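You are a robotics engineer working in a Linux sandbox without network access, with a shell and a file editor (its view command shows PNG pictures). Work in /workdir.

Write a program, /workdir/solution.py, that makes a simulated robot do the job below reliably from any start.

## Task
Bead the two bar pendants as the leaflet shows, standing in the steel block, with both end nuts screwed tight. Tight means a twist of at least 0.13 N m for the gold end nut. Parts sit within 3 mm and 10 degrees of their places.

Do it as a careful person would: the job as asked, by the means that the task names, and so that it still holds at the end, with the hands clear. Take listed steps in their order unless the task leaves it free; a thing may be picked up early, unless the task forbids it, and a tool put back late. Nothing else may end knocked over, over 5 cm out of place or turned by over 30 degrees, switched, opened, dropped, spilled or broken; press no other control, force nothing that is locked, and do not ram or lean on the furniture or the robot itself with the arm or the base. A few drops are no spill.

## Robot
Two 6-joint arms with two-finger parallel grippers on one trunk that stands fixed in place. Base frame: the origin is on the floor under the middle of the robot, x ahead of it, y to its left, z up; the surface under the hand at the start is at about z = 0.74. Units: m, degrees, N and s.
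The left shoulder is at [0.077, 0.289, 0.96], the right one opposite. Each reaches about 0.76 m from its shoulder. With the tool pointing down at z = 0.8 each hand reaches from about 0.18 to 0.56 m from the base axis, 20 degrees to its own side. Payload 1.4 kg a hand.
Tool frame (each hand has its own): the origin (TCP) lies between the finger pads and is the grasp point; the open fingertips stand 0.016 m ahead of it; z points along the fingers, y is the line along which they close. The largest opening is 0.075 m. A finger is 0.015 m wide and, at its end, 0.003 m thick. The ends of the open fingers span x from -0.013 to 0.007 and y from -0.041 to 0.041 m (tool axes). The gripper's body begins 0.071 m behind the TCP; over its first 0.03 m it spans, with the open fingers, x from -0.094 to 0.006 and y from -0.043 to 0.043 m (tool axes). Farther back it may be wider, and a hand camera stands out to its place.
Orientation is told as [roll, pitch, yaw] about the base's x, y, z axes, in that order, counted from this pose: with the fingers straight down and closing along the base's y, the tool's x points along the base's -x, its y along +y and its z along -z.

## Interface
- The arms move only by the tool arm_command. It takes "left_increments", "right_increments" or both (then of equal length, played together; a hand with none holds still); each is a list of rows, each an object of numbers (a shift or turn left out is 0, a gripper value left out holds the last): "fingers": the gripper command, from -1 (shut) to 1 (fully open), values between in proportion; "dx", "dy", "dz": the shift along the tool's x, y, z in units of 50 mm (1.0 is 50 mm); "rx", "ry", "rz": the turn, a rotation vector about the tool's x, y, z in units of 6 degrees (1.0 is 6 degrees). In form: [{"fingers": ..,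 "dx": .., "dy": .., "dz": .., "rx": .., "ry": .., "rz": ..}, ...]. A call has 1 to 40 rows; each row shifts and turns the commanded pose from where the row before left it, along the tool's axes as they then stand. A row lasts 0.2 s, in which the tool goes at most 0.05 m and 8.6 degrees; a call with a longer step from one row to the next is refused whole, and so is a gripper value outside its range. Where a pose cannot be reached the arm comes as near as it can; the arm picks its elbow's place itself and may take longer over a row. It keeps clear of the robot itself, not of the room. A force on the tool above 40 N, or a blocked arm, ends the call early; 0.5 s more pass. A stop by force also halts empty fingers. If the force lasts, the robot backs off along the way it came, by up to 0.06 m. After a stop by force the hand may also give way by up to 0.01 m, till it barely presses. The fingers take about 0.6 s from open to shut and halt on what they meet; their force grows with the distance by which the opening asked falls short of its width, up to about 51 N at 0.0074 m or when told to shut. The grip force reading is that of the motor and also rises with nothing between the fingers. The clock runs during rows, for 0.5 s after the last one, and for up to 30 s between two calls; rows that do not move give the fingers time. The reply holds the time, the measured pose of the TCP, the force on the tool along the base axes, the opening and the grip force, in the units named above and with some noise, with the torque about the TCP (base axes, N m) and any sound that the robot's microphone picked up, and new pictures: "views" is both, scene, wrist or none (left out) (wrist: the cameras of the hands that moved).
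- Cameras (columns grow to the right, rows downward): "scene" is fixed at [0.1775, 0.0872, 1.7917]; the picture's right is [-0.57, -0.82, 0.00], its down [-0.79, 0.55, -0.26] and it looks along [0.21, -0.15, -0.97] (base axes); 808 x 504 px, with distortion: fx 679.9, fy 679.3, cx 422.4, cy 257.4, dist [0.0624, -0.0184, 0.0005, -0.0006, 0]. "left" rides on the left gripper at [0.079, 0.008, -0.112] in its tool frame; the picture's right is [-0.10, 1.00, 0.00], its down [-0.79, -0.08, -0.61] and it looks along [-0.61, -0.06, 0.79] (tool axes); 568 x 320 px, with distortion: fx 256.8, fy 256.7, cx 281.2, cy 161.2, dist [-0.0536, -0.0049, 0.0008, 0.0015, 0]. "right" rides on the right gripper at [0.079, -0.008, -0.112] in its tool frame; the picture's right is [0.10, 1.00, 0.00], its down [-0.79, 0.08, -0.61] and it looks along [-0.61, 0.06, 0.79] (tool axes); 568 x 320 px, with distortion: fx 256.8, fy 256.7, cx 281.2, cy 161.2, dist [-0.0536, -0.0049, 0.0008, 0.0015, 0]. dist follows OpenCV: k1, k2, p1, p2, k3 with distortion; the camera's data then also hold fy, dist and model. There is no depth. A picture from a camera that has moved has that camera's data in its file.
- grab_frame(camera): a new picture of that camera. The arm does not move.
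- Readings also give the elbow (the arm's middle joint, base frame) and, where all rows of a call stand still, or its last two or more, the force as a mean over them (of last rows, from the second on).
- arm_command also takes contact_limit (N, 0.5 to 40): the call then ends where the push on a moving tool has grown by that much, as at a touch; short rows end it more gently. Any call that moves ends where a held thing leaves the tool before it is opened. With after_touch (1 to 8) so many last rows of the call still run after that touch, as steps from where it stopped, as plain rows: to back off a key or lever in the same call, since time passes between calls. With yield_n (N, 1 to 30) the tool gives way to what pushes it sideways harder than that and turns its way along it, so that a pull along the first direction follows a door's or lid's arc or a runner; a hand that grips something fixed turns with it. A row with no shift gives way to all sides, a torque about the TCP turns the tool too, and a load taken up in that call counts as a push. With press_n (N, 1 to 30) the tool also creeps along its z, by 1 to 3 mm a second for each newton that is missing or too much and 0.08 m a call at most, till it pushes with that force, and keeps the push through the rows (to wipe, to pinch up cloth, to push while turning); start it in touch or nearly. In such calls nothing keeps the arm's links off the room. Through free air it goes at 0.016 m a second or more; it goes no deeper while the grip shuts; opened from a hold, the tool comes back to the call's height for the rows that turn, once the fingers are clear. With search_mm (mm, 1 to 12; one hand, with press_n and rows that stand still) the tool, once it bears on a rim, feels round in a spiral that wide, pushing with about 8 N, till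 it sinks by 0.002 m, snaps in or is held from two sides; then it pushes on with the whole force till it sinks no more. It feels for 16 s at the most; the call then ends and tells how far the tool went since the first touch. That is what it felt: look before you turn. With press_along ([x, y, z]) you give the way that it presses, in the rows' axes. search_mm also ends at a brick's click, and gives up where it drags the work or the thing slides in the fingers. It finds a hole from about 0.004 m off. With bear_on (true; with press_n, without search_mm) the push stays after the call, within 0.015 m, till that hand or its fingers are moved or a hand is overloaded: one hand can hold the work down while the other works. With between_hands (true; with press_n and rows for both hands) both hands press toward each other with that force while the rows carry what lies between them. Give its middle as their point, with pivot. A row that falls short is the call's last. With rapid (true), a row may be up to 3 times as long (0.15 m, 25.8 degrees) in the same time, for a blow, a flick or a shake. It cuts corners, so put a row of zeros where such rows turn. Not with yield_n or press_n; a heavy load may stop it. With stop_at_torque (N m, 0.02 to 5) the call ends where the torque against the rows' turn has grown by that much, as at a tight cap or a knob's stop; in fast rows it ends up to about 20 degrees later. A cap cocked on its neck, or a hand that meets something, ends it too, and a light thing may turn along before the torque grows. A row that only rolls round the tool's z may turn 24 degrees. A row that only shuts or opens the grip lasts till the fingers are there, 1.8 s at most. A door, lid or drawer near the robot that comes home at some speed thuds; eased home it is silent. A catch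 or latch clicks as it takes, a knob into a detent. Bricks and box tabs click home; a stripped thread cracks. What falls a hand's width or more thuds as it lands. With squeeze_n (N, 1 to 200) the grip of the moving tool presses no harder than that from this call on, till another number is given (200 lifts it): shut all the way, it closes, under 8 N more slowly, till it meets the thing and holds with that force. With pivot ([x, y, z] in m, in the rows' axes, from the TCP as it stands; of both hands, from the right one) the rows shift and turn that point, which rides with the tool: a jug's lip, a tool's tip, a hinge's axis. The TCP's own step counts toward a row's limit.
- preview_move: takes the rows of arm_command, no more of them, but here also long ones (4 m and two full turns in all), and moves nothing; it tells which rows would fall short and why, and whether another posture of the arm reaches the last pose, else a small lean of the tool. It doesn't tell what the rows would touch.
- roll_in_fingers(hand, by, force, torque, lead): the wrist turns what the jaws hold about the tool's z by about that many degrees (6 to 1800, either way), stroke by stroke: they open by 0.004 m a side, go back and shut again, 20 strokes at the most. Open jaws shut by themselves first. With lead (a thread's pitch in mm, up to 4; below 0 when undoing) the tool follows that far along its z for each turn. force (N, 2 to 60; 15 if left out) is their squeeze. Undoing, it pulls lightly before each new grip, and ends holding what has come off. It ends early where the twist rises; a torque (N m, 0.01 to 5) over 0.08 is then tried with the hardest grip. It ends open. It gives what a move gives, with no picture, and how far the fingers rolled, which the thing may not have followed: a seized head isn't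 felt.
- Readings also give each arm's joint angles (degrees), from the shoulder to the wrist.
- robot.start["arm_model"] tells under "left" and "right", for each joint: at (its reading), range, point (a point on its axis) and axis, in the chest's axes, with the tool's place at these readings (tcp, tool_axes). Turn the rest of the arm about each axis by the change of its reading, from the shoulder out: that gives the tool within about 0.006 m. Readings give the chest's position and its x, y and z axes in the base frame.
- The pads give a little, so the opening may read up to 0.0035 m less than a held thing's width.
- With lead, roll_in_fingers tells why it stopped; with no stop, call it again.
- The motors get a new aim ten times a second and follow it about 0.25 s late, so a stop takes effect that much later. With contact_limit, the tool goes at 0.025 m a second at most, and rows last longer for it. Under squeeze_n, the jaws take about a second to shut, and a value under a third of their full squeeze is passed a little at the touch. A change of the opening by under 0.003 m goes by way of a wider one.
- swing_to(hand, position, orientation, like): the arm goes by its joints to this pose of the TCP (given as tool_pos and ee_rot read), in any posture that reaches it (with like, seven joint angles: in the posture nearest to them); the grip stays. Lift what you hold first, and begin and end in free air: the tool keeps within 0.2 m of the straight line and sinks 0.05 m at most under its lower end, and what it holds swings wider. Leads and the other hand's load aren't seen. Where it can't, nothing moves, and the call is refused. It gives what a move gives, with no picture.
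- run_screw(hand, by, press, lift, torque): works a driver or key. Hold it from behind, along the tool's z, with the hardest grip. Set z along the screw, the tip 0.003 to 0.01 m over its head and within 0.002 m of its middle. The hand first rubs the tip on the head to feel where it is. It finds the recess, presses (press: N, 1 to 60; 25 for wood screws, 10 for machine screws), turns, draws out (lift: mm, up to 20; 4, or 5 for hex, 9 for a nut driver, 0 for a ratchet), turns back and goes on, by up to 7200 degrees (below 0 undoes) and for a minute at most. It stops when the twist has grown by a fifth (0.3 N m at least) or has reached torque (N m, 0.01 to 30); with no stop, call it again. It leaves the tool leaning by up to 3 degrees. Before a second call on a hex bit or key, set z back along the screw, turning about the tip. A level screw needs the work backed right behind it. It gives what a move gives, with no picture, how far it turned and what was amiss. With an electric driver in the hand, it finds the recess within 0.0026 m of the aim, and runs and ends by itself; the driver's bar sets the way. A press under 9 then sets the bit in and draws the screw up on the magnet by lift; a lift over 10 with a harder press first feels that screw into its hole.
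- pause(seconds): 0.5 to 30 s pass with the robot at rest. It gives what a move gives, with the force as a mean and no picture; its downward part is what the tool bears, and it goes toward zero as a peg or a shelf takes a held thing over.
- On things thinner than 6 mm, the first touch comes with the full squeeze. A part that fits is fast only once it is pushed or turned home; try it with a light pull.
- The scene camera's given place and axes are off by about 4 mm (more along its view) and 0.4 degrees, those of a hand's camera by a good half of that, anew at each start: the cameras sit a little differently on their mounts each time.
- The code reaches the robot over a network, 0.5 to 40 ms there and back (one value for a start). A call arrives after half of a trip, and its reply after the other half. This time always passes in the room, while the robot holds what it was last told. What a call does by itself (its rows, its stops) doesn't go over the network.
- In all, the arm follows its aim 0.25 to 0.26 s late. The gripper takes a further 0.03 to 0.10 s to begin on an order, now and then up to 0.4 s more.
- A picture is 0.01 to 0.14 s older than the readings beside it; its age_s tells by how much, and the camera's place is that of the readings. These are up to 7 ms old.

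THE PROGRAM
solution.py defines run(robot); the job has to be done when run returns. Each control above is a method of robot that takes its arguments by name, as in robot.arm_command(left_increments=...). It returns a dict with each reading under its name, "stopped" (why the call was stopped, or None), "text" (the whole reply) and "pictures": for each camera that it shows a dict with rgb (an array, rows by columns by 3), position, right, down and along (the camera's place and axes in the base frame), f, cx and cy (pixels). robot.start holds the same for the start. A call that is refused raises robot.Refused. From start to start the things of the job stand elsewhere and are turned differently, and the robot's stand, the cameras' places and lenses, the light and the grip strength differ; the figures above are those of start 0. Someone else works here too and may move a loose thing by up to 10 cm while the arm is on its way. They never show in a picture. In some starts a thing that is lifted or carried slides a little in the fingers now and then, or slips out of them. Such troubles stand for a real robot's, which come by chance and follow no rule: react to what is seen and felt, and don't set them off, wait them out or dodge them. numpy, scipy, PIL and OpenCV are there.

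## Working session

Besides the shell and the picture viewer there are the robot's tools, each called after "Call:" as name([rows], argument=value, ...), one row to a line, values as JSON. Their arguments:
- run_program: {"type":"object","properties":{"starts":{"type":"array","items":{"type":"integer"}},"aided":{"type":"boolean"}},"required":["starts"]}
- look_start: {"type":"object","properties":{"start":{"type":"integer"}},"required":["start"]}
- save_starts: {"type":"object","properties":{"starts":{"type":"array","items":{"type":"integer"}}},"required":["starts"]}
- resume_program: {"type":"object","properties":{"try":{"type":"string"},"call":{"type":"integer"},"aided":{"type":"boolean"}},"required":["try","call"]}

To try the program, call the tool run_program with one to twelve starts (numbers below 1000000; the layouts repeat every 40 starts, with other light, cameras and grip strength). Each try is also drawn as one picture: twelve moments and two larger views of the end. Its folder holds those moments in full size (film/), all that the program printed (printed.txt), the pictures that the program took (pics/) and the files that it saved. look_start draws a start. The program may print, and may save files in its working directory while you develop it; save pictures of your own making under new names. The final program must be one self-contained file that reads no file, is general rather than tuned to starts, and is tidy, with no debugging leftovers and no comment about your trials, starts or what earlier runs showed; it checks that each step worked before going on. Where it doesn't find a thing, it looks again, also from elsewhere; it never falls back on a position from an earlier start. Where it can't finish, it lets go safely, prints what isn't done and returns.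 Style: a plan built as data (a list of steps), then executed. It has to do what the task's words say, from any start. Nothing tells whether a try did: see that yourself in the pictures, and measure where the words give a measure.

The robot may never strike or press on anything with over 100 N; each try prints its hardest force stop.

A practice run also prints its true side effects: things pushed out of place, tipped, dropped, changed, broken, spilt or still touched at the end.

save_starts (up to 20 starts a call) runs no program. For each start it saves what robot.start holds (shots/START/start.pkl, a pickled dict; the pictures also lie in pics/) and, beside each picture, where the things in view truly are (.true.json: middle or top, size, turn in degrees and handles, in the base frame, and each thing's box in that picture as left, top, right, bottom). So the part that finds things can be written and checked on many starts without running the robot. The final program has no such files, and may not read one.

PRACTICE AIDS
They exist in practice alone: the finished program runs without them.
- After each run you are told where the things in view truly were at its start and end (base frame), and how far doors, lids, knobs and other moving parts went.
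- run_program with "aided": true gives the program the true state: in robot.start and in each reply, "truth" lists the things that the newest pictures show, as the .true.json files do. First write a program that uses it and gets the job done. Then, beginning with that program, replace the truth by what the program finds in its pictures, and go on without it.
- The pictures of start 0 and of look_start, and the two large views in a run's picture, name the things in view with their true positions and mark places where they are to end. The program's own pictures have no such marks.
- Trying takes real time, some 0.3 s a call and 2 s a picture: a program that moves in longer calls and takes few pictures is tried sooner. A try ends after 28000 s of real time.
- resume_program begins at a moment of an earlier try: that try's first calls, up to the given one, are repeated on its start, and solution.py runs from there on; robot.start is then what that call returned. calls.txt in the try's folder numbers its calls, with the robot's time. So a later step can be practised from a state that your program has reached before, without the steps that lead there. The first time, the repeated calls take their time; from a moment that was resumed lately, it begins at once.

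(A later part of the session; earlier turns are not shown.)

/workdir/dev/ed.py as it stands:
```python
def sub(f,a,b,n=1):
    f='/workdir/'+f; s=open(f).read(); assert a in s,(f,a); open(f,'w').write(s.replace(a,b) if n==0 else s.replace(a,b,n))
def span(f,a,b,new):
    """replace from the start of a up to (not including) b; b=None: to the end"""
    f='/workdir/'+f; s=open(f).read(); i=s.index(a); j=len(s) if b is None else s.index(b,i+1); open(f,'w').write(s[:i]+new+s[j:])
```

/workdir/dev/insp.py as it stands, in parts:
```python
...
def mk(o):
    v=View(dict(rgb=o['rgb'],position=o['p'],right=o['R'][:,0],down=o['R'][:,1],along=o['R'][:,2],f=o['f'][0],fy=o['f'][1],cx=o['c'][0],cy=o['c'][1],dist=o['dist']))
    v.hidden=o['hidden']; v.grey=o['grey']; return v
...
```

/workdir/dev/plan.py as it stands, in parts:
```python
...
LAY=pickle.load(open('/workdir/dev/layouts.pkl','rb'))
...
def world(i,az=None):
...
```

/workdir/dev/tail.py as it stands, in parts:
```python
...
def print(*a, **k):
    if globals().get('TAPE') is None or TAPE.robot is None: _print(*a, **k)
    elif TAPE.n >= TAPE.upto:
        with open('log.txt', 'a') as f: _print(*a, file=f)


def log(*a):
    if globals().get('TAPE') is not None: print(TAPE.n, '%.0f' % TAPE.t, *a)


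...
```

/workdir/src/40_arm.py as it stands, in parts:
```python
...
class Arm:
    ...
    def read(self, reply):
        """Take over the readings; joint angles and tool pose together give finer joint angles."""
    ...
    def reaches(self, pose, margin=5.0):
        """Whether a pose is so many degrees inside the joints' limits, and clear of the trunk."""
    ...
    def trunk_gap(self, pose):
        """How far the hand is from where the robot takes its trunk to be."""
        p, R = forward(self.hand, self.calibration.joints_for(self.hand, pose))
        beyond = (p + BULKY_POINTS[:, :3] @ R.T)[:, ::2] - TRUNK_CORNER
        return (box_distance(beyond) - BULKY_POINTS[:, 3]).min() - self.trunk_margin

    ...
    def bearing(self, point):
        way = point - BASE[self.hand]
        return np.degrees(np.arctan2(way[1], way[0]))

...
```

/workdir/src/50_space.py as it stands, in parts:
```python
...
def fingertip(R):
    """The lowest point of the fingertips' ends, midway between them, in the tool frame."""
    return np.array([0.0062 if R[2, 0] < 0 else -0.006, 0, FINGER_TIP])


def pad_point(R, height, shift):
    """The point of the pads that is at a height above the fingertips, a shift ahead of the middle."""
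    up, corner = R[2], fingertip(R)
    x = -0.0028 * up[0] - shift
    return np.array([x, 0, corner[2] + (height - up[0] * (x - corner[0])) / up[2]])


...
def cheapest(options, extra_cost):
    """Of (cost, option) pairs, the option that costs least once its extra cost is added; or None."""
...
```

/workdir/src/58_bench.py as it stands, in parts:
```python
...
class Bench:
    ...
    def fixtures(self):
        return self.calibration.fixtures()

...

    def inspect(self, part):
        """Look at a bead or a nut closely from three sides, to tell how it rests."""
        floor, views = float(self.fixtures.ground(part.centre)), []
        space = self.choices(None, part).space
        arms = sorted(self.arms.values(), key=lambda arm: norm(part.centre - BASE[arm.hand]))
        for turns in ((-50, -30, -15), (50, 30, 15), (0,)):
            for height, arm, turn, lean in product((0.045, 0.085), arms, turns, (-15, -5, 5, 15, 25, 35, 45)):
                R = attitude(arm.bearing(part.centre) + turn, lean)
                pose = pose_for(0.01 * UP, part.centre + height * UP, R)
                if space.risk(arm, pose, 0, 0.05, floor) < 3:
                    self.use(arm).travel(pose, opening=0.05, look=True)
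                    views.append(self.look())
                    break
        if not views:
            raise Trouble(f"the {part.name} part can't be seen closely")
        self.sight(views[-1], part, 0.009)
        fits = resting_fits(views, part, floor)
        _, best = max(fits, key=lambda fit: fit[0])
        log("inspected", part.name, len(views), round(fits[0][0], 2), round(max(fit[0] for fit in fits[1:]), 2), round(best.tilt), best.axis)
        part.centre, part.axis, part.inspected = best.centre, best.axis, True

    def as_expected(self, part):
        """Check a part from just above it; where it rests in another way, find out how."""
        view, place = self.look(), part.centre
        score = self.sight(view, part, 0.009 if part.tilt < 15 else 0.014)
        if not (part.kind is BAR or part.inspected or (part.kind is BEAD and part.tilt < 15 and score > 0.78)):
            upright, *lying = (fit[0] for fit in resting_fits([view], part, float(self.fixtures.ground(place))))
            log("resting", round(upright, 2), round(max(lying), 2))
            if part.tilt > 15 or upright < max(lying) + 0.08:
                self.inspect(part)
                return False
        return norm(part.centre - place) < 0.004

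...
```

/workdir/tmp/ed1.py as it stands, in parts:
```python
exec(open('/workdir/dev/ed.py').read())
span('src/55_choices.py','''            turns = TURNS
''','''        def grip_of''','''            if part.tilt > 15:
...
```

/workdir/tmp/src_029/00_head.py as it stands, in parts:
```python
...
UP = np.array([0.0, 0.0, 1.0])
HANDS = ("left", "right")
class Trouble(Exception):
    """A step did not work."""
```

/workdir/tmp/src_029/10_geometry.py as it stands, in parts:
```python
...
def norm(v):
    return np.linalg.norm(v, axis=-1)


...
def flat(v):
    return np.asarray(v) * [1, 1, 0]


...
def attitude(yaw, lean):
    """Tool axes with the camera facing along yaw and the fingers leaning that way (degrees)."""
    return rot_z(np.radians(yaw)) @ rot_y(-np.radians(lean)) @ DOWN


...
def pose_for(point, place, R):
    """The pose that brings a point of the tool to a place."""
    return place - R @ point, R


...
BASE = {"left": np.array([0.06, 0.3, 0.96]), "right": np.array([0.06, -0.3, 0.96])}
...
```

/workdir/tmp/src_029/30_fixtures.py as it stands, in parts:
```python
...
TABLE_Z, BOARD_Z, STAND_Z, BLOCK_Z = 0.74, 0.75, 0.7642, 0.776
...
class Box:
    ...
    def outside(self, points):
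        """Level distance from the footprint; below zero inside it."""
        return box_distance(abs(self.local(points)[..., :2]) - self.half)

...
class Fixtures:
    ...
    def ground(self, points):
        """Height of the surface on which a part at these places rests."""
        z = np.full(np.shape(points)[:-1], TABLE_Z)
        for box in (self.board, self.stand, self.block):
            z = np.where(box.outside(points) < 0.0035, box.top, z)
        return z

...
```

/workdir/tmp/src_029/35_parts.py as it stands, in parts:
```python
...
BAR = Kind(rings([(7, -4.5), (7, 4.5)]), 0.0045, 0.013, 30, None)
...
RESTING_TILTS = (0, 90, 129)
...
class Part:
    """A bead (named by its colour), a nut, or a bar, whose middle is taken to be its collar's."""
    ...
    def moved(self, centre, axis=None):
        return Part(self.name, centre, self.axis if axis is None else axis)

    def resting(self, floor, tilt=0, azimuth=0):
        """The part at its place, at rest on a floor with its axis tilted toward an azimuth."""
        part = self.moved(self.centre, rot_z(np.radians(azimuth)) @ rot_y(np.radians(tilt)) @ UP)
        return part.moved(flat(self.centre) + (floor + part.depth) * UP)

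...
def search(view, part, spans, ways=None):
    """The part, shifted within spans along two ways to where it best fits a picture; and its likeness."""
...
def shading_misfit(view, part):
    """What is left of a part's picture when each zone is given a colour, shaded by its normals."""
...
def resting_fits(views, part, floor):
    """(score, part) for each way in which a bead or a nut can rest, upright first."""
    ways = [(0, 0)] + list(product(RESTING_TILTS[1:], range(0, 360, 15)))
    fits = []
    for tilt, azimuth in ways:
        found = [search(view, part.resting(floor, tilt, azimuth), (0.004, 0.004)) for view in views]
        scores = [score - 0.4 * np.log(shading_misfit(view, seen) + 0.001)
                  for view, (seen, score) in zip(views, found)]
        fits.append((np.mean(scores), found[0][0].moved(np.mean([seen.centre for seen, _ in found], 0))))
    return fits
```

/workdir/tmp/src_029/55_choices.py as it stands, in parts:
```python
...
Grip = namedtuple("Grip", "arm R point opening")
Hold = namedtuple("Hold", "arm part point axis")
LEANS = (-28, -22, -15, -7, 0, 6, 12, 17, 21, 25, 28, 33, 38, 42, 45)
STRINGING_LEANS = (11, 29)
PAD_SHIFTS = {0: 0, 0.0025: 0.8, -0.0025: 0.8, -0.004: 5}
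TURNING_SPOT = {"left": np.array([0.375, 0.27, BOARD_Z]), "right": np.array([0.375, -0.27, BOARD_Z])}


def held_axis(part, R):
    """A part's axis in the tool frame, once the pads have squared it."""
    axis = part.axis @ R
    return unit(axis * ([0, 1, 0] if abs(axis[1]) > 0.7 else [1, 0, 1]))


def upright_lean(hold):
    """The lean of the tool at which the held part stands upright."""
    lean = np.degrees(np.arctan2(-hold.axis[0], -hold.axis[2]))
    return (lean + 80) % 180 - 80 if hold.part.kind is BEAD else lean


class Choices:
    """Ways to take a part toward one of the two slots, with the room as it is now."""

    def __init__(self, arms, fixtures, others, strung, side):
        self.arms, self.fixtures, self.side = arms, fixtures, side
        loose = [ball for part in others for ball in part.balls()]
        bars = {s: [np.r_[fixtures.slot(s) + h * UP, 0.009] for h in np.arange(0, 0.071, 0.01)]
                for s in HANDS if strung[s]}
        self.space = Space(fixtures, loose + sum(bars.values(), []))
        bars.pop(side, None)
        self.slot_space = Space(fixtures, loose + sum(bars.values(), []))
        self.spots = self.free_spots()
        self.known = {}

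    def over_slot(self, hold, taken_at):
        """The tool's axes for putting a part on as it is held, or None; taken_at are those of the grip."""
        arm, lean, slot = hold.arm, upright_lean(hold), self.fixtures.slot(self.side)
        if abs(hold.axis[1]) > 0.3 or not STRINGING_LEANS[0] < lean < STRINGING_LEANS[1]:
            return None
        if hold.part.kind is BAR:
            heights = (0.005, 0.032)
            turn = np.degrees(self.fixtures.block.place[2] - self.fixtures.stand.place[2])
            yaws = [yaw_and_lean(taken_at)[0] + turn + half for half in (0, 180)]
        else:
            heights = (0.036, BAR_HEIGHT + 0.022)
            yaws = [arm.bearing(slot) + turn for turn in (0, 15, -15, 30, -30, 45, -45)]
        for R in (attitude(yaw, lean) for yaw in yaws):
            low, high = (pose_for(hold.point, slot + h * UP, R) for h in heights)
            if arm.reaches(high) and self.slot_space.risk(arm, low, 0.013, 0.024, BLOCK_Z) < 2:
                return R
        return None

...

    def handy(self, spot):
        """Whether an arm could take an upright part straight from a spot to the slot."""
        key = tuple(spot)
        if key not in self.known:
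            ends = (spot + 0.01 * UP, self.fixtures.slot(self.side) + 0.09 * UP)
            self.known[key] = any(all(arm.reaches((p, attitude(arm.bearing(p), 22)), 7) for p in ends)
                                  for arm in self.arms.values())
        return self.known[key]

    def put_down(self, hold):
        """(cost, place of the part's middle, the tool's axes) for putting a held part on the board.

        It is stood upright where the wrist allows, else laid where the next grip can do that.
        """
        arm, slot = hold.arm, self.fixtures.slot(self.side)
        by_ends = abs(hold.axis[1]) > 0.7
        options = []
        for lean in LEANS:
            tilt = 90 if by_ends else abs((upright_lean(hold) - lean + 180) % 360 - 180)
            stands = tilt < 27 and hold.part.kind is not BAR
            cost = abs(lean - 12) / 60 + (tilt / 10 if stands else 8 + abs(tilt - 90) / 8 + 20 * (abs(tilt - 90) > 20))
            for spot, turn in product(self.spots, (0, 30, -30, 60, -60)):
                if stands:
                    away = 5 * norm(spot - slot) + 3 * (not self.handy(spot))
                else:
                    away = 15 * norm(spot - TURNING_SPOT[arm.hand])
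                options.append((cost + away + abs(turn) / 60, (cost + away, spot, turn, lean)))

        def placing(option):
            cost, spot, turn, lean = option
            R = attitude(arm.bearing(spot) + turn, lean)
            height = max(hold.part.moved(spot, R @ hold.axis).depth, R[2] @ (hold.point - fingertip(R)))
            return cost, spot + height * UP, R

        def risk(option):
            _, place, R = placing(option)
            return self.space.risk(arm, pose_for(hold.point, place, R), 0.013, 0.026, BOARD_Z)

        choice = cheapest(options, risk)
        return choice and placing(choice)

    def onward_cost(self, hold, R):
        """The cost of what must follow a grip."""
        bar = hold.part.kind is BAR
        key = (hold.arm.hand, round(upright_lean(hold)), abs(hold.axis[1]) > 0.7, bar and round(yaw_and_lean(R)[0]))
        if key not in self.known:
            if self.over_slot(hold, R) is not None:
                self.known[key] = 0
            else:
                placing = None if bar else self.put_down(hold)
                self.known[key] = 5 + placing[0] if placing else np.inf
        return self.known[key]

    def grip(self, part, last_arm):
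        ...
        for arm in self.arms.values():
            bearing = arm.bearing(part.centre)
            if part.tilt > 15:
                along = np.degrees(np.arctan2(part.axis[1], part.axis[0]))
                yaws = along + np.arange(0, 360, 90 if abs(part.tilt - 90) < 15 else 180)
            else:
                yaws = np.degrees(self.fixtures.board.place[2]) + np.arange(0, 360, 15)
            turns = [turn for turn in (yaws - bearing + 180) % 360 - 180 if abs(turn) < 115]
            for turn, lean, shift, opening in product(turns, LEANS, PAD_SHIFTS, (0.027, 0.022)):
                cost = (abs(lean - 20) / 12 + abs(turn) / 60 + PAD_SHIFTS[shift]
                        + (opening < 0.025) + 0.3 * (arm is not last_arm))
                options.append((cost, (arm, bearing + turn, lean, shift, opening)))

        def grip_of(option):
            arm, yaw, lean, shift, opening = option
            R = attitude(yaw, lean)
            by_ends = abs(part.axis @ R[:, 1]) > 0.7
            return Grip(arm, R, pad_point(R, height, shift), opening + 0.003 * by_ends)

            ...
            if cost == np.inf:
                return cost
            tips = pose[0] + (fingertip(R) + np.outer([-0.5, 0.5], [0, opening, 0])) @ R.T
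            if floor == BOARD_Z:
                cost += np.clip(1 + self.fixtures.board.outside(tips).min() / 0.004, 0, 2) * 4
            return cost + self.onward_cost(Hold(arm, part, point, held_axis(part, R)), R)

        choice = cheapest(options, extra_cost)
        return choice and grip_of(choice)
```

```bash
cd /workdir && cat > tmp/q2.py <<'E'
exec(open('/workdir/dev/insp.py').read())
D=sum((pickle.load(open(f,'rb')) for f in sorted(glob.glob('/workdir/tmp/insp_*.pkl'))),[])
out=[]
for o in D:
    views=[mk(v) for v in o['views']]; part=Part(o['name'],o['centre'],o['axis']); floor=o['floor']
    rows=[]
    for tilt,az in [(0,0)]+list(product(RESTING_TILTS[1:],range(0,360,15))):
        found=[search(view,part.resting(floor,tilt,az),(0.004,0.004)) for view in views]
        rows.append([tilt,az,np.mean([s for _,s in found]),np.mean([np.log(shading_misfit(v,p)+.001) for v,(p,_) in zip(views,found)])])
    rows=np.array(rows); out.append((o['run'],o['n'],o['name'],len(views),o['truth']['tilt'],rows))
    s=''
    for t in RESTING_TILTS:
        r=rows[rows[:,0]==t]; b=r[(r[:,2]-.4*r[:,3]).argmax()]; s+=' | %d az%3d L%.2f S%.2f =%.2f'%(t,b[1],b[2],-b[3],b[2]-.4*b[3])
    print(o['run'][2:3]+o['run'][-3:],o['n'],o['name'][:3],len(views),'true %.0f'%o['truth']['tilt'],s)
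pickle.dump(out,open('/workdir/tmp/rows2.pkl','wb'))
E
timeout 570 python3 tmp/q2.py
```

```text
8140 118 whi 1 true 90  | 0 az  0 L0.52 S3.73 =2.02 | 90 az 30 L0.74 S4.45 =2.52 | 129 az120 L0.50 S4.00 =2.10
8140 121 whi 3 true 90  | 0 az  0 L0.57 S4.09 =2.20 | 90 az210 L0.76 S5.06 =2.78 | 129 az120 L0.55 S3.32 =1.88
8140 135 whi 1 true 90  | 0 az  0 L0.53 S3.52 =1.94 | 90 az  0 L0.61 S3.78 =2.12 | 129 az 75 L0.49 S3.68 =1.96
8140 142 whi 3 true 90  | 0 az  0 L0.38 S3.77 =1.89 | 90 az180 L0.39 S4.51 =2.20 | 129 az105 L0.34 S4.00 =1.94
8140 165 whi 1 true 90  | 0 az  0 L0.59 S3.52 =2.00 | 90 az180 L0.77 S3.99 =2.37 | 129 az270 L0.45 S3.57 =1.88
8140 172 whi 3 true 90  | 0 az  0 L0.36 S3.91 =1.93 | 90 az180 L0.41 S4.45 =2.19 | 129 az 90 L0.38 S4.24 =2.07
8140 186 whi 1 true 90  | 0 az  0 L0.45 S3.30 =1.77 | 90 az 75 L0.32 S4.16 =1.98 | 129 az 75 L0.39 S3.72 =1.88
8140 189 whi 3 true 90  | 0 az  0 L0.59 S3.78 =2.10 | 90 az165 L0.69 S4.64 =2.54 | 129 az 75 L0.51 S3.03 =1.72
8140 210 whi 1 true 90  | 0 az  0 L0.64 S3.44 =2.02 | 90 az345 L0.75 S3.46 =2.13 | 129 az 75 L0.55 S3.60 =1.99
8140 213 whi 3 true 90  | 0 az  0 L0.57 S3.72 =2.06 | 90 az165 L0.69 S4.68 =2.56 | 129 az 75 L0.51 S2.86 =1.65
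8140 230 whi 1 true 90  | 0 az  0 L0.67 S3.68 =2.14 | 90 az180 L0.84 S3.75 =2.35 | 129 az 75 L0.57 S3.59 =2.01
8140 233 whi 3 true 90  | 0 az  0 L0.57 S3.43 =1.94 | 90 az165 L0.67 S4.64 =2.53 | 129 az 75 L0.50 S2.86 =1.65
8140 257 whi 1 true 90  | 0 az  0 L0.60 S3.39 =1.95 | 90 az345 L0.75 S3.71 =2.23 | 129 az 75 L0.56 S3.62 =2.01
8140 260 whi 3 true 90  | 0 az  0 L0.57 S3.45 =1.95 | 90 az165 L0.69 S4.75 =2.59 | 129 az255 L0.47 S2.99 =1.67
8145 111 whi 1 true 0  | 0 az  0 L0.67 S3.81 =2.20 | 90 az255 L0.47 S3.23 =1.77 | 129 az 15 L0.63 S3.13 =1.88
8145 161 whi 1 true 90  | 0 az  0 L0.40 S3.27 =1.71 | 90 az240 L0.60 S4.22 =2.29 | 129 az150 L0.54 S4.02 =2.15
8145 168 whi 3 true 90  | 0 az  0 L0.54 S3.54 =1.96 | 90 az 75 L0.71 S4.53 =2.52 | 129 az165 L0.60 S3.62 =2.04
8145 185 whi 1 true 90  | 0 az  0 L0.38 S3.57 =1.81 | 90 az 60 L0.60 S4.63 =2.45 | 129 az150 L0.50 S4.44 =2.28
8145 192 whi 3 true 90  | 0 az  0 L0.55 S3.53 =1.96 | 90 az 75 L0.74 S4.48 =2.53 | 129 az150 L0.61 S3.50 =2.01
8145 215 whi 1 true 90  | 0 az  0 L0.42 S3.10 =1.66 | 90 az 60 L0.61 S4.21 =2.29 | 129 az150 L0.57 S3.80 =2.09
8145 222 whi 3 true 90  | 0 az  0 L0.55 S3.62 =2.00 | 90 az255 L0.74 S4.56 =2.56 | 129 az150 L0.61 S3.50 =2.01
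8145 243 whi 1 true 90  | 0 az  0 L0.42 S3.00 =1.62 | 90 az 60 L0.58 S4.12 =2.23 | 129 az150 L0.60 S3.84 =2.14
8145 250 whi 3 true 90  | 0 az  0 L0.54 S3.62 =1.98 | 90 az 75 L0.73 S4.48 =2.52 | 129 az165 L0.62 S3.59 =2.06
8145 271 whi 1 true 90  | 0 az  0 L0.45 S3.19 =1.73 | 90 az255 L0.64 S4.26 =2.34 | 129 az150 L0.55 S4.19 =2.23
8145 278 whi 3 true 90  | 0 az  0 L0.56 S3.65 =2.02 | 90 az255 L0.72 S4.54 =2.54 | 129 az165 L0.60 S3.57 =2.03
8157 205 blu 1 true 0  | 0 az  0 L0.73 S2.88 =1.88 | 90 az285 L0.45 S2.97 =1.63 | 129 az 30 L0.35 S2.86 =1.49
8157 230 blu 1 true 0  | 0 az  0 L0.78 S2.86 =1.93 | 90 az300 L0.46 S2.68 =1.53 | 129 az 15 L0.35 S2.73 =1.44
8157 359 whi 1 true 0  | 0 az  0 L0.75 S4.33 =2.48 | 90 az315 L0.48 S3.71 =1.97 | 129 az 60 L0.64 S4.06 =2.26
8157 397 nut 1 true 0  | 0 az  0 L0.82 S3.05 =2.04 | 90 az 15 L0.82 S3.07 =2.04 | 129 az195 L0.68 S2.85 =1.82
8157 400 nut 3 true 0  | 0 az  0 L0.79 S3.60 =2.23 | 90 az 75 L0.56 S2.82 =1.69 | 129 az255 L0.61 S3.00 =1.81
8157 494 nut 1 true 129  | 0 az  0 L0.43 S2.68 =1.50 | 90 az210 L0.54 S3.09 =1.77 | 129 az270 L0.72 S3.81 =2.24
8157 497 nut 3 true 129  | 0 az  0 L0.47 S3.55 =1.89 | 90 az120 L0.49 S3.41 =1.85 | 129 az270 L0.72 S4.11 =2.37
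8157 512 nut 1 true 90  | 0 az  0 L0.59 S4.47 =2.38 | 90 az  0 L0.67 S4.23 =2.36 | 129 az 15 L0.69 S3.63 =2.14
8157 515 nut 3 true 90  | 0 az  0 L0.61 S4.29 =2.33 | 90 az  0 L0.70 S4.58 =2.53 | 129 az 15 L0.69 S3.69 =2.17
8157 528 nut 1 true 0  | 0 az  0 L0.80 S3.25 =2.10 | 90 az 15 L0.79 S3.18 =2.06 | 129 az195 L0.68 S2.88 =1.83
8157 531 nut 3 true 0  | 0 az  0 L0.79 S3.64 =2.24 | 90 az 45 L0.56 S2.80 =1.67 | 129 az210 L0.55 S3.04 =1.77
9140 217 whi 1 true 90  | 0 az  0 L0.40 S3.67 =1.86 | 90 az180 L0.58 S3.76 =2.08 | 129 az 75 L0.33 S3.82 =1.86
9140 224 whi 3 true 90  | 0 az  0 L0.35 S4.12 =2.00 | 90 az180 L0.38 S4.32 =2.11 | 129 az 90 L0.35 S4.25 =2.05
9140 236 whi 1 true 90  | 0 az  0 L0.54 S2.55 =1.56 | 90 az165 L0.76 S4.67 =2.62 | 129 az345 L0.63 S2.71 =1.71
9140 239 whi 3 true 90  | 0 az  0 L0.57 S3.76 =2.08 | 90 az345 L0.65 S4.68 =2.52 | 129 az180 L0.60 S2.60 =1.64
9140 294 nut 1 true 0  | 0 az  0 L0.58 S3.33 =1.91 | 90 az150 L0.56 S3.94 =2.14 | 129 az150 L0.43 S3.01 =1.63
9140 303 nut 3 true 0  | 0 az  0 L0.74 S3.39 =2.09 | 90 az 30 L0.50 S3.11 =1.74 | 129 az225 L0.44 S3.18 =1.71
9140 387 nut 1 true 129  | 0 az  0 L0.47 S2.21 =1.36 | 90 az 15 L0.48 S2.81 =1.60 | 129 az270 L0.71 S3.38 =2.06
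9140 390 nut 3 true 129  | 0 az  0 L0.46 S3.35 =1.80 | 90 az 90 L0.59 S3.05 =1.81 | 129 az270 L0.72 S4.12 =2.37
9140 402 nut 1 true 90  | 0 az  0 L0.71 S2.85 =1.85 | 90 az195 L0.79 S3.99 =2.39 | 129 az195 L0.66 S3.56 =2.09
9140 405 nut 3 true 90  | 0 az  0 L0.52 S3.24 =1.82 | 90 az195 L0.79 S3.29 =2.10 | 129 az195 L0.74 S3.23 =2.03
9140 417 nut 1 true 90  | 0 az  0 L0.70 S2.88 =1.85 | 90 az195 L0.79 S3.98 =2.38 | 129 az195 L0.66 S3.53 =2.07
9140 420 nut 3 true 90  | 0 az  0 L0.52 S3.21 =1.80 | 90 az195 L0.78 S3.23 =2.07 | 129 az195 L0.73 S3.19 =2.00
9140 432 nut 1 true 90  | 0 az  0 L0.70 S3.00 =1.91 | 90 az195 L0.79 S3.91 =2.36 | 129 az195 L0.66 S3.51 =2.06
9140 435 nut 3 true 90  | 0 az  0 L0.52 S3.32 =1.85 | 90 az195 L0.78 S3.29 =2.10 | 129 az195 L0.72 S3.25 =2.02
9140 447 nut 1 true 90  | 0 az  0 L0.71 S2.98 =1.90 | 90 az195 L0.79 S3.97 =2.37 | 129 az195 L0.68 S3.53 =2.09
9140 450 nut 3 true 90  | 0 az  0 L0.53 S3.28 =1.85 | 90 az195 L0.78 S3.35 =2.12 | 129 az 15 L0.71 S3.34 =2.05
9145 124 whi 1 true 0  | 0 az  0 L0.69 S3.87 =2.24 | 90 az240 L0.36 S3.72 =1.84 | 129 az 15 L0.35 S3.65 =1.81
9145 204 whi 1 true 0  | 0 az  0 L0.65 S3.85 =2.19 | 90 az315 L0.42 S3.12 =1.67 | 129 az  0 L0.66 S3.06 =1.89
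9145 278 nut 1 true 0  | 0 az  0 L0.79 S3.11 =2.04 | 90 az 30 L0.77 S3.06 =2.00 | 129 az210 L0.66 S2.76 =1.76
9145 283 nut 3 true 0  | 0 az  0 L0.79 S3.41 =2.15 | 90 az 15 L0.50 S2.87 =1.65 | 129 az270 L0.54 S2.97 =1.72
9145 373 nut 1 true 90  | 0 az  0 L0.34 S3.26 =1.64 | 90 az 15 L0.50 S3.73 =1.99 | 129 az315 L0.44 S3.19 =1.72
9145 378 nut 3 true 90  | 0 az  0 L0.56 S3.67 =2.03 | 90 az 15 L0.68 S4.51 =2.49 | 129 az210 L0.53 S4.25 =2.23
9145 391 nut 1 true 90  | 0 az  0 L0.43 S3.49 =1.83 | 90 az  0 L0.66 S3.63 =2.12 | 129 az  0 L0.62 S2.86 =1.76
9145 394 nut 3 true 90  | 0 az  0 L0.56 S4.19 =2.23 | 90 az  0 L0.71 S4.31 =2.43 | 129 az  0 L0.67 S3.45 =2.05
9145 406 nut 1 true 0  | 0 az  0 L0.82 S3.20 =2.10 | 90 az210 L0.75 S3.31 =2.07 | 129 az210 L0.65 S2.95 =1.83
9145 415 nut 3 true 0  | 0 az  0 L0.80 S3.34 =2.13 | 90 az 30 L0.52 S3.05 =1.74 | 129 az180 L0.53 S2.83 =1.66
9171 272 nut 1 true 0  | 0 az  0 L0.83 S2.99 =2.03 | 90 az 15 L0.80 S2.97 =1.99 | 129 az195 L0.68 S2.75 =1.78
9171 275 nut 3 true 0  | 0 az  0 L0.85 S3.38 =2.20 | 90 az 60 L0.55 S2.93 =1.72 | 129 az195 L0.55 S3.16 =1.81
9171 352 nut 1 true 129  | 0 az  0 L0.41 S2.50 =1.41 | 90 az210 L0.52 S3.06 =1.74 | 129 az270 L0.68 S4.01 =2.28
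9171 355 nut 3 true 129  | 0 az  0 L0.47 S3.63 =1.93 | 90 az 90 L0.59 S3.39 =1.95 | 129 az270 L0.76 S4.17 =2.43
9171 368 nut 1 true 90  | 0 az  0 L0.78 S3.49 =2.17 | 90 az180 L0.76 S4.09 =2.39 | 129 az180 L0.71 S3.80 =2.23
9171 371 nut 3 true 90  | 0 az  0 L0.58 S3.51 =1.98 | 90 az195 L0.75 S3.54 =2.17 | 129 az 15 L0.71 S3.82 =2.24
9171 383 nut 1 true 129  | 0 az  0 L0.40 S2.91 =1.57 | 90 az195 L0.62 S3.51 =2.02 | 129 az225 L0.67 S3.73 =2.16
9171 386 nut 3 true 129  | 0 az  0 L0.53 S3.76 =2.03 | 90 az 45 L0.64 S3.76 =2.15 | 129 az225 L0.77 S4.18 =2.44
9171 398 nut 1 true 90  | 0 az  0 L0.75 S3.45 =2.13 | 90 az180 L0.72 S4.08 =2.36 | 129 az180 L0.69 S3.87 =2.24
9171 401 nut 3 true 90  | 0 az  0 L0.56 S3.45 =1.94 | 90 az195 L0.75 S3.55 =2.17 | 129 az 15 L0.72 S3.82 =2.24
9171 419 nut 1 true 129  | 0 az  0 L0.33 S2.80 =1.45 | 90 az210 L0.64 S3.04 =1.86 | 129 az240 L0.65 S3.90 =2.21
9171 422 nut 3 true 129  | 0 az  0 L0.54 S3.85 =2.08 | 90 az 60 L0.67 S3.94 =2.24 | 129 az240 L0.78 S4.31 =2.50
9171 453 nut 1 true 90  | 0 az  0 L0.76 S3.50 =2.16 | 90 az180 L0.74 S4.15 =2.40 | 129 az195 L0.69 S3.87 =2.24
9171 456 nut 3 true 90  | 0 az  0 L0.58 S3.45 =1.96 | 90 az195 L0.73 S3.59 =2.16 | 129 az 15 L0.72 S3.79 =2.24
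9171 474 nut 1 true 90  | 0 az  0 L0.36 S2.73 =1.45 | 90 az240 L0.71 S4.56 =2.53 | 129 az285 L0.66 S3.36 =2.00
9171 477 nut 3 true 90  | 0 az  0 L0.54 S3.04 =1.76 | 90 az240 L0.76 S3.39 =2.12 | 129 az 60 L0.72 S3.32 =2.05
9171 489 nut 1 true 0  | 0 az  0 L0.82 S3.16 =2.08 | 90 az 15 L0.80 S3.23 =2.09 | 129 az195 L0.66 S2.84 =1.79
9171 492 nut 3 true 0  | 0 az  0 L0.85 S3.48 =2.24 | 90 az 60 L0.58 S3.00 =1.78 | 129 az240 L0.63 S3.10 =1.87
```

```bash
cd /workdir && cat > tmp/q3.py <<'E'
import pickle,numpy as np
D=pickle.load(open('/workdir/tmp/rows2.pkl','rb'))
for a,b in zip(D,D[1:]):
    if a[3]==1 and b[3]==3 and a[0]==b[0]:
        s=''
        for w in (0,.25,.4,.5):
            r=b[5]; sc=(1-w)*(r[:,2]-.4*r[:,3])+w*(a[5][:,2]-.4*a[5][:,3])
            t=min((0,90,129),key=lambda t:abs(t-b[4])); ok=r[:,0]==t; i=np.where(ok,sc,-9).argmax()
            near=ok&((abs((r[:,1]-r[i,1]+180)%360-180)<50)|((b[2]!='nut')&(abs((r[:,1]-r[i,1])%360-180)<50)))
            j=np.where(~near,sc,-9).argmax()
            s+=' | az%3d %+.2f (%3d/%3d)'%(r[i,1],sc[i]-sc[j],r[j,0],r[j,1])
        print(b[0][2]+b[0][-3:],b[1],b[2][:3],'%3d'%b[4],s)
E
python3 tmp/q3.py; cat tmp/i1.txt tmp/i2.txt
```

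```text
8140 121 whi  90  | az210 +0.58 (  0/  0) | az 30 +0.56 (  0/  0) | az 30 +0.55 (  0/  0) | az 30 +0.54 (  0/  0)
8140 142 whi  90  | az180 +0.26 (129/105) | az180 +0.27 (  0/  0) | az180 +0.26 (  0/  0) | az180 +0.24 (  0/  0)
8140 172 whi  90  | az180 +0.11 (129/ 90) | az180 +0.22 (129/ 90) | az180 +0.29 (129/ 90) | az180 +0.32 (  0/  0)
8140 189 whi  90  | az165 +0.44 (  0/  0) | az165 +0.33 (  0/  0) | az165 +0.25 ( 90/ 75) | az165 +0.17 ( 90/ 75)
8140 213 whi  90  | az165 +0.51 (  0/  0) | az345 +0.41 (  0/  0) | az345 +0.35 (  0/  0) | az345 +0.31 (  0/  0)
8140 233 whi  90  | az165 +0.52 ( 90/ 75) | az165 +0.47 (  0/  0) | az165 +0.40 (  0/  0) | az165 +0.36 (  0/  0)
8140 260 whi  90  | az165 +0.59 ( 90/255) | az345 +0.54 ( 90/ 90) | az345 +0.49 ( 90/ 90) | az345 +0.45 ( 90/ 90)
8145 168 whi  90  | az 75 +0.44 ( 90/165) | az 75 +0.37 (129/165) | az 75 +0.30 (129/150) | az 75 +0.25 (129/150)
8145 192 whi  90  | az 75 +0.43 ( 90/345) | az255 +0.42 (129/150) | az255 +0.35 (129/150) | az255 +0.31 (129/150)
8145 222 whi  90  | az255 +0.48 ( 90/165) | az255 +0.46 (129/150) | az255 +0.40 (129/150) | az255 +0.37 (129/150)
8145 250 whi  90  | az 75 +0.42 ( 90/165) | az 75 +0.38 (129/165) | az 75 +0.33 (129/150) | az 75 +0.29 (129/150)
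8145 278 whi  90  | az255 +0.47 ( 90/165) | az255 +0.42 (129/165) | az255 +0.36 (129/150) | az255 +0.32 (129/150)
8157 400 nut   0  | az  0 +0.42 (129/255) | az  0 +0.40 (129/210) | az  0 +0.37 (129/210) | az  0 +0.31 ( 90/ 15)
8157 497 nut 129  | az270 +0.35 (129/ 45) | az270 +0.41 (129/ 45) | az270 +0.44 (129/ 30) | az270 +0.45 (129/ 30)
8157 515 nut  90  | az  0 +0.20 (  0/  0) | az  0 +0.15 (  0/  0) | az  0 +0.11 (  0/  0) | az  0 +0.09 (  0/  0)
8157 531 nut   0  | az  0 +0.47 (129/210) | az  0 +0.43 (129/210) | az  0 +0.40 (129/195) | az  0 +0.35 ( 90/ 15)
9140 224 whi  90  | az180 +0.06 (129/ 90) | az180 +0.12 (129/ 75) | az180 +0.14 (129/ 75) | az180 +0.15 (129/ 75)
9140 239 whi  90  | az345 +0.45 (  0/  0) | az345 +0.58 ( 90/ 75) | az345 +0.61 ( 90/ 75) | az345 +0.64 ( 90/ 75)
9140 303 nut   0  | az  0 +0.35 ( 90/ 30) | az  0 +0.25 ( 90/150) | az  0 +0.16 ( 90/150) | az  0 +0.09 ( 90/150)
9140 390 nut 129  | az270 +0.35 (129/ 45) | az270 +0.43 (129/ 45) | az270 +0.49 (129/ 45) | az270 +0.51 (129/ 15)
9140 405 nut  90  | az195 +0.08 (129/195) | az195 +0.13 (129/195) | az195 +0.17 (129/195) | az195 +0.19 (129/195)
9140 420 nut  90  | az195 +0.07 (129/195) | az195 +0.13 (129/195) | az195 +0.17 (129/195) | az195 +0.19 (129/195)
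9140 435 nut  90  | az195 +0.07 (129/195) | az195 +0.13 (129/195) | az195 +0.16 (129/195) | az195 +0.18 (129/195)
9140 450 nut  90  | az195 +0.08 (129/ 15) | az195 +0.13 (129/195) | az195 +0.16 (129/195) | az195 +0.18 (129/195)
9145 283 nut   0  | az  0 +0.43 (129/270) | az  0 +0.39 ( 90/ 30) | az  0 +0.32 ( 90/ 30) | az  0 +0.27 ( 90/ 30)
9145 378 nut  90  | az 15 +0.18 ( 90/195) | az 15 +0.18 ( 90/195) | az 15 +0.17 ( 90/195) | az 15 +0.17 ( 90/195)
9145 394 nut  90  | az  0 +0.20 (  0/  0) | az  0 +0.22 (  0/  0) | az  0 +0.23 (  0/  0) | az  0 +0.24 (  0/  0)
9145 415 nut   0  | az  0 +0.39 ( 90/ 30) | az  0 +0.31 ( 90/ 30) | az  0 +0.26 ( 90/ 30) | az  0 +0.22 ( 90/ 30)
9171 275 nut   0  | az  0 +0.39 (129/195) | az  0 +0.35 (129/195) | az  0 +0.33 ( 90/ 15) | az  0 +0.28 ( 90/ 15)
9171 355 nut 129  | az270 +0.39 (129/ 60) | az270 +0.47 (129/ 30) | az270 +0.50 (129/ 30) | az270 +0.51 (129/ 30)
9171 371 nut  90  | az195 -0.08 (129/ 15) | az195 +0.03 (129/180) | az195 +0.06 (129/180) | az180 +0.07 (129/180)
9171 386 nut 129  | az225 +0.29 ( 90/ 45) | az225 +0.33 ( 90/ 45) | az225 +0.35 ( 90/ 45) | az225 +0.37 ( 90/195)
9171 401 nut  90  | az195 -0.07 (129/ 15) | az195 +0.05 (129/180) | az195 +0.06 (129/180) | az195 +0.07 (129/180)
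9171 422 nut 129  | az240 +0.26 ( 90/ 60) | az240 +0.33 ( 90/ 60) | az240 +0.37 ( 90/ 60) | az240 +0.40 ( 90/ 60)
9171 456 nut  90  | az195 -0.08 (129/ 15) | az195 +0.06 (129/180) | az180 +0.08 (129/195) | az180 +0.09 (129/195)
9171 477 nut  90  | az240 +0.07 (129/ 60) | az240 +0.19 ( 90/ 60) | az240 +0.20 ( 90/ 60) | az240 +0.21 ( 90/ 60)
9171 492 nut   0  | az  0 +0.37 (129/240) | az  0 +0.37 (129/195) | az  0 +0.30 ( 90/ 15) | az  0 +0.25 ( 90/ 15)
```

```bash
cd /workdir && cat > tmp/e1.py <<'E'
exec(open('/workdir/dev/ed.py').read())
span('src/55_choices.py','    def put_down(self','    def onward_cost','''    def turnable(self, spot, axis):
        """Whether an arm could grip a part that lies near a spot so that its wrist can stand it upright."""
        along = 10 * round(np.degrees(np.arctan2(axis[1], axis[0])) / 10)

        def can(arm, yaw, lean):
            for turn, shift in product((-15, 15), (-0.012, 0.012)):
                R = attitude(yaw + turn, lean)
                pose = pose_for(pad_point(R, 0.0065, 0), spot + [shift, 0, 0.0065], R)
                if abs((yaw - arm.bearing(spot) + 180) % 360 - 180) > 95 or self.space.risk(
                        arm, pose, 0.013, 0.027, BOARD_Z) > 2:
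                    return False
            return True

        key = (*spot, along)
        if key not in self.known:
            self.known[key] = any(can(arm, along + 180, LEANS[-1]) or can(arm, along, LEANS[0])
                                  for arm in self.arms.values())
        return self.known[key]

    def put_down(self, hold):
        """(cost, place of the part's middle, the tool's axes) for putting a held part on the board.

        It is stood upright where the wrist allows, else laid where the next grip can do that.
        """
        arm, slot = hold.arm, self.fixtures.slot(self.side)
        by_ends = abs(hold.axis[1]) > 0.7
        options = []
        for lean in LEANS:
            tilt = 90 if by_ends else abs((upright_lean(hold) - lean + 180) % 360 - 180)
            stands = tilt < 27 and hold.part.kind is not BAR
            cost = tilt / 10 if stands else 14 + abs(tilt - 90) / 8 + 20 * (abs(tilt - 90) > 20)
            costs = cost + abs(lean - 12) / 60 + 5 * norm(self.spots - (slot if stands else arm.pose[0]))
            for (cost, spot), turn in product(zip(costs, self.spots), (0, 30, -30, 60, -60)):
                cost += 3 * (stands and not self.handy(spot))
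                options.append((cost + abs(turn) / 60, (cost, spot, turn, lean, stands)))

        def placing(option):
            cost, spot, turn, lean, _ = option
            R = attitude(arm.bearing(spot) + turn, lean)
            height = max(hold.part.moved(spot, R @ hold.axis).depth, R[2] @ (hold.point - fingertip(R)))
            return cost, spot + height * UP, R

        def extra_cost(option):
            _, place, R = placing(option)
            cost = self.space.risk(arm, pose_for(hold.point, place, R), 0.013, 0.026, BOARD_Z)
            stays = cost == np.inf or option[-1] or hold.part.kind is BAR
            return cost + 10 * (not stays and not self.turnable(option[1], R @ hold.axis))

        choice = cheapest(options, extra_cost)
        return choice and placing(choice)

''')
sub('src/55_choices.py','''TURNING_SPOT = {"left": np.array([0.375, 0.27, BOARD_Z]), "right": np.array([0.375, -0.27, BOARD_Z])}
''','')
sub('src/55_choices.py','(slot if stands else arm.pose[0])','(slot if stands else TURNING_SPOT * [1, np.sign(BASE[arm.hand][1]), 1])')
sub('src/55_choices.py','PAD_SHIFTS = ','TURNING_SPOT = np.array([0.42, 0.25, BOARD_Z])\nPAD_SHIFTS = ')
sub('src/35_parts.py','''        fits.append((np.mean(scores), found''','''        fits.append((np.mean(scores) - 0.12 * (tilt > 90), found''')
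sub('src/58_bench.py','''    def inspect(self, part):
        """Look at a bead or a nut closely from three sides, to tell how it rests."""
        floor, views = float(self.fixtures.ground(part.centre)), []''','''    def inspect(self, part, view):
        """Look at a bead or a nut closely from three more sides, to tell how it rests."""
        floor, views = float(self.fixtures.ground(part.centre)), [view]''')
sub('src/58_bench.py','''        if not views:
            raise Trouble(f"the {part.name} part can't be seen closely")
''','')
sub('src/58_bench.py','self.inspect(part)','self.inspect(part, view)')
E
python3 tmp/e1.py; cat tmp/i1.txt tmp/i2.txt; pgrep -fa insp.py | wc -l;  (python3 dev/plan.py 11 20 15 16 > tmp/p1.txt 2>&1 &); timeout 500 python3 dev/plan.py 37 25 27 13; cat tmp/p1.txt
```

```text
2
```

```bash
cd /workdir; ps -eo pid,etime,time,rss,pcpu,args | grep dev/ | grep -v grep | cut -c1-60,130-220; cat tmp/p1.txt tmp/i1.txt tmp/i2.txt; ls tmp/insp_*
```

```text
  448    08:35:30 00:00:01  5136  0.0 bash /dev/fd/3
 9834       00:00 00:00:00  3404  0.0 bash /dev/fd/3
 9835       00:00 00:00:00  2852  0.0 bash /dev/fd/3
029_start171 18
028_start140 14
028_start145 11
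029_start122 7
029_start134 7
029_start167 7
029_start178 5
  end: Enough()
029_start140 16
028_start157 11
029_start145 10
029_start125 6
029_start133 6
029_start121 5
tmp/insp_028_start140.pkl
tmp/insp_028_start145.pkl
tmp/insp_028_start157.pkl
tmp/insp_029_start121.pkl
tmp/insp_029_start122.pkl
tmp/insp_029_start125.pkl
tmp/insp_029_start133.pkl
tmp/insp_029_start134.pkl
tmp/insp_029_start140.pkl
tmp/insp_029_start145.pkl
tmp/insp_029_start167.pkl
tmp/insp_029_start171.pkl
tmp/insp_029_start178.pkl
```

```bash
cd /workdir && kill 9813; cat > tmp/e1.py <<'E'
exec(open('/workdir/dev/ed.py').read())
span('src/55_choices.py','class Choices:','    """Ways to take','''def ready(hold):
    """Whether the held part stands upright at a lean that suits putting it on."""
    return abs(hold.axis[1]) < 0.3 and STRINGING_LEANS[0] < upright_lean(hold) < STRINGING_LEANS[1]


def landings(hold):
    """(cost, lean, whether the part then stands) for putting the held part down at each lean."""
    leans = np.array(LEANS)
    tilts = abs((upright_lean(hold) - leans + 180) % 360 - 180) if abs(hold.axis[1]) < 0.7 else 90 + 0 * leans
    stands = (tilts < 27) & (hold.part.kind is not BAR)
    costs = np.where(stands, 5 + tilts / 10, 19 + abs(tilts - 90) / 8 + 20 * (abs(tilts - 90) > 20))
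    return list(zip(costs + abs(leans - 12) / 60, LEANS, stands))


class Choices:
''')
sub('src/55_choices.py','''        if abs(hold.axis[1]) > 0.3 or not STRINGING_LEANS[0] < lean < STRINGING_LEANS[1]:
''','''        if not ready(hold):
''')
span('src/55_choices.py','    def handy(self','    def onward_cost','''    def handy(self, spot):
        """Whether an arm could take an upright part straight from a spot to the slot."""
        ends = (spot + 0.01 * UP, self.fixtures.slot(self.side) + 0.09 * UP)
        return any(all(arm.reaches((p, attitude(arm.bearing(p), 22)), 7) for p in ends) for arm in self.arms.values())

    def spot_risk(self, arm, spot, turn, lean):
        """The risk of bringing the fingers down on a free spot, turned so far from the arm's bearing."""
        key = (arm.hand, *spot, turn, lean)
        if key not in self.known:
            R = attitude(arm.bearing(spot) + turn, lean)
            pose = pose_for(pad_point(R, 0.0065, 0), spot + 0.0065 * UP, R)
            self.known[key] = self.space.risk(arm, pose, 0.013, 0.03, BOARD_Z)
        return self.known[key]

    def turnable(self, spot, axis):
        """Whether an arm could grip a part that lies about at a spot so as to stand it upright."""
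        along = np.degrees(np.arctan2(axis[1], axis[0]))
        for arm, (yaw, lean) in product(self.arms.values(), ((along + 180, LEANS[-1]), (along, LEANS[0]))):
            turn = 15 * round(((yaw - arm.bearing(spot) + 180) % 360 - 180) / 15)
            if abs(turn) < 95 and all(self.spot_risk(arm, spot + [shift, 0, 0], turn + off, lean) < 2
                                      for shift, off in product((-0.012, 0.012), (-15, 15))):
                return True
        return False

    def put_down(self, hold):
        """(cost, place of the part's middle, the tool's axes) for putting a held part on the board.

        It is stood upright where the wrist allows, else laid where the next grip can do that.
        """
        arm = hold.arm
        away = {True: 5 * norm(self.spots - self.fixtures.slot(self.side)) + 3 * ~self.handy_spots,
                False: 5 * norm(self.spots - TURNING_SPOT * [1, np.sign(BASE[arm.hand][1]), 1])}
        options = [(cost + far + abs(turn) / 60, (cost + far, spot, turn, lean, stands))
                   for cost, lean, stands in landings(hold)
                   for far, spot in zip(away[stands], self.spots) for turn in (0, 30, -30, 60, -60)]

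        def extra_cost(option):
            _, spot, turn, lean, stands = option
            cost = self.spot_risk(arm, spot, turn, lean)
            if cost == np.inf or stands or hold.part.kind is BAR:
                return cost
            return cost + 4 * (not self.turnable(spot, attitude(arm.bearing(spot) + turn, lean) @ hold.axis))

        choice = cheapest(options, extra_cost)
        if choice is None:
            return None
        cost, spot, turn, lean, _ = choice
        R = attitude(arm.bearing(spot) + turn, lean)
        height = max(hold.part.moved(spot, R @ hold.axis).depth, R[2] @ (hold.point - fingertip(R)))
        return cost + extra_cost(choice), spot + height * UP, R

''')
sub('src/55_choices.py','''        self.known = {}
''','''        self.handy_spots = np.array([bool(side) and self.handy(spot) for spot in self.spots])
        self.known = {}
''')
sub('src/55_choices.py','5 + placing[0] if placing','placing[0] if placing')
span('src/55_choices.py','            for turn, lean, shift, opening in product','        choice = cheapest(options, extra_cost)\n        return choice and grip_of','''            for turn, lean in product(turns, LEANS):
                R = attitude(bearing + turn, lean)
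                hold = Hold(arm, part, pad_point(R, height, 0), held_axis(part, R))
                at_least = 0 if ready(hold) else min(landings(hold))[0]
                for shift, opening in product(PAD_SHIFTS, (0.027, 0.022)):
                    cost = (abs(lean - 20) / 12 + abs(turn) / 60 + PAD_SHIFTS[shift]
                            + (opening < 0.025) + 0.3 * (arm is not last_arm))
                    grip = Grip(arm, R, pad_point(R, height, shift), opening + 0.003 * (abs(hold.axis[1]) > 0.7))
                    options.append((cost + at_least, (grip, hold, at_least)))

        def extra_cost(option):
            (arm, R, point, opening), hold, at_least = option
            pose = pose_for(point, flat(part.centre) + (floor + height) * UP, R)
            cost = self.space.risk(arm, pose, part.kind.width, opening, floor)
            if cost == np.inf:
                return cost
            tips = pose[0] + (fingertip(R) + np.outer([-0.5, 0.5], [0, opening, 0])) @ R.T
            if floor == BOARD_Z:
                cost += np.clip(1 + self.fixtures.board.outside(tips).min() / 0.004, 0, 2) * 4
            return cost + self.onward_cost(hold._replace(point=point), R) - at_least

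''')
sub('src/55_choices.py','return choice and grip_of(choice)','return choice and choice[0]')
E
python3 tmp/e1.py; (python3 -u dev/plan.py 11 20 15 16 > tmp/p1.txt 2>&1 &); timeout 300 python3 -u dev/plan.py 37 25 27 13 22; cat tmp/p1.txt
```

```text
37 Tr24/15 nu129:r17>-22(90),r45>-28(17),r21 Tr24/15 37s
25 wh:r33>33,r21 bl:l25 bl:l25 wh:r25 Tl24/15 nu90:r21e>12(90),r38>-28(24),r21 Tr24/15 12s
27 bl129:l-0>-28(157),r21 bl90:r-0e>12(90),r42>-28(160),r17 Tr24/15 Tr24/15 9s
13 bl:l45>45,r21 bl:l21>21,r21 ye:l21>21,r21 bl:l33>33,r21 Tr24/15 Tr24/15 30s
22 Tr24/15 Tr24/15 4s
11 gr:l25 bl:l25 ye:r12 Tr24/15 nu129:r17>-22(90),r45>-28(17),r21 Tr24/15 24s
20 bl:l-15>-15,l21 ye:l-7>-7,l21 wh90:l42>-28(20),l21 Tl24/15 nu129:r6>42(93),l45>-28(17),l21 Tl24/15 25s
15 gr:l25 bl:l33>33,l25 ye:l25 wh:r25 Tr17/27 nu90:r17e>12(90),l45>-28(17),r21 Tr24/15 10s
16 re:r-22>-15(7),r21 bl:r25 bl:r45>42(3),r21 ye:r17 bl:r-15>-15,r17 nu:r25 Tr24/15 nu90:r21e>12(90),r38>-28(24),r21 Tr24/15 26s
```

```bash
cd /workdir && cat > tmp/q.py <<'E'
__name__='x'
exec(open('/workdir/dev/plan.py').read())
xs=[[t for t in LAY[i] if 'board' in t['name']][0]['centre'][:2] for i in range(40)]
print(sorted((round(x,3),round(y,2),i) for i,(x,y) in enumerate(xs))[:8])
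job=world(16); F=job.fixtures
for side in HANDS:
  for lean in (12,17,21):
    R=attitude(0,lean+10); arm=job.arms['right']
    print(side,lean,[round(arm.trunk_gap(pose_for(np.array([0,0,.0152]),F.slot(side)+h*UP,R))*1e3,1) for h in (.032,.016,.005)])
E
python3 tmp/q.py; grep -E "grip bar|hold \[|slid|upright|seated" runs/029_start136/log.txt | head -8
```

```text
[(0.325, -0.1, 16), (0.325, -0.1, 22), (0.375, -0.1, 7), (0.375, -0.1, 9), (0.375, -0.1, 27), (0.375, -0.1, 37), (0.375, -0.05, 4), (0.375, -0.05, 30)]
left 12 [np.float64(43.5), np.float64(33.2), np.float64(28.1)]
left 17 [np.float64(30.1), np.float64(21.1), np.float64(18.0)]
left 21 [np.float64(19.9), np.float64(13.2), np.float64(12.5)]
right 12 [np.float64(43.1), np.float64(33.0), np.float64(28.0)]
right 17 [np.float64(29.8), np.float64(21.0), np.float64(18.1)]
right 21 [np.float64(19.7), np.float64(13.3), np.float64(12.7)]
20 67 grip bar [ 368.8  -269.89  768.7 ] right [-0. 21.] [ 1.   0.  13.6] True
30 93 hold [ 0.33  0.25 14.9 ] [-0.23  0.25  0.09] 0.27
31 97 hold [ 0.33  0.13 14.9 ] [ 0.   -0.12 -0.  ] 0.31
37 106   slid [ 1.61 -0.78 -3.88]
38 108   upright [ 1.29 -0.22 -7.81]
39 110 seated [ 0.63 -0.71 -0.91]
42 113 grip bar [ 368.8  -329.89  768.7 ] right [ 0. 21.] [ 1.   0.  13.6] True
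51 128 hold [-0.7   0.12 15.25] [-0.23  0.12  0.09] 0.28
```

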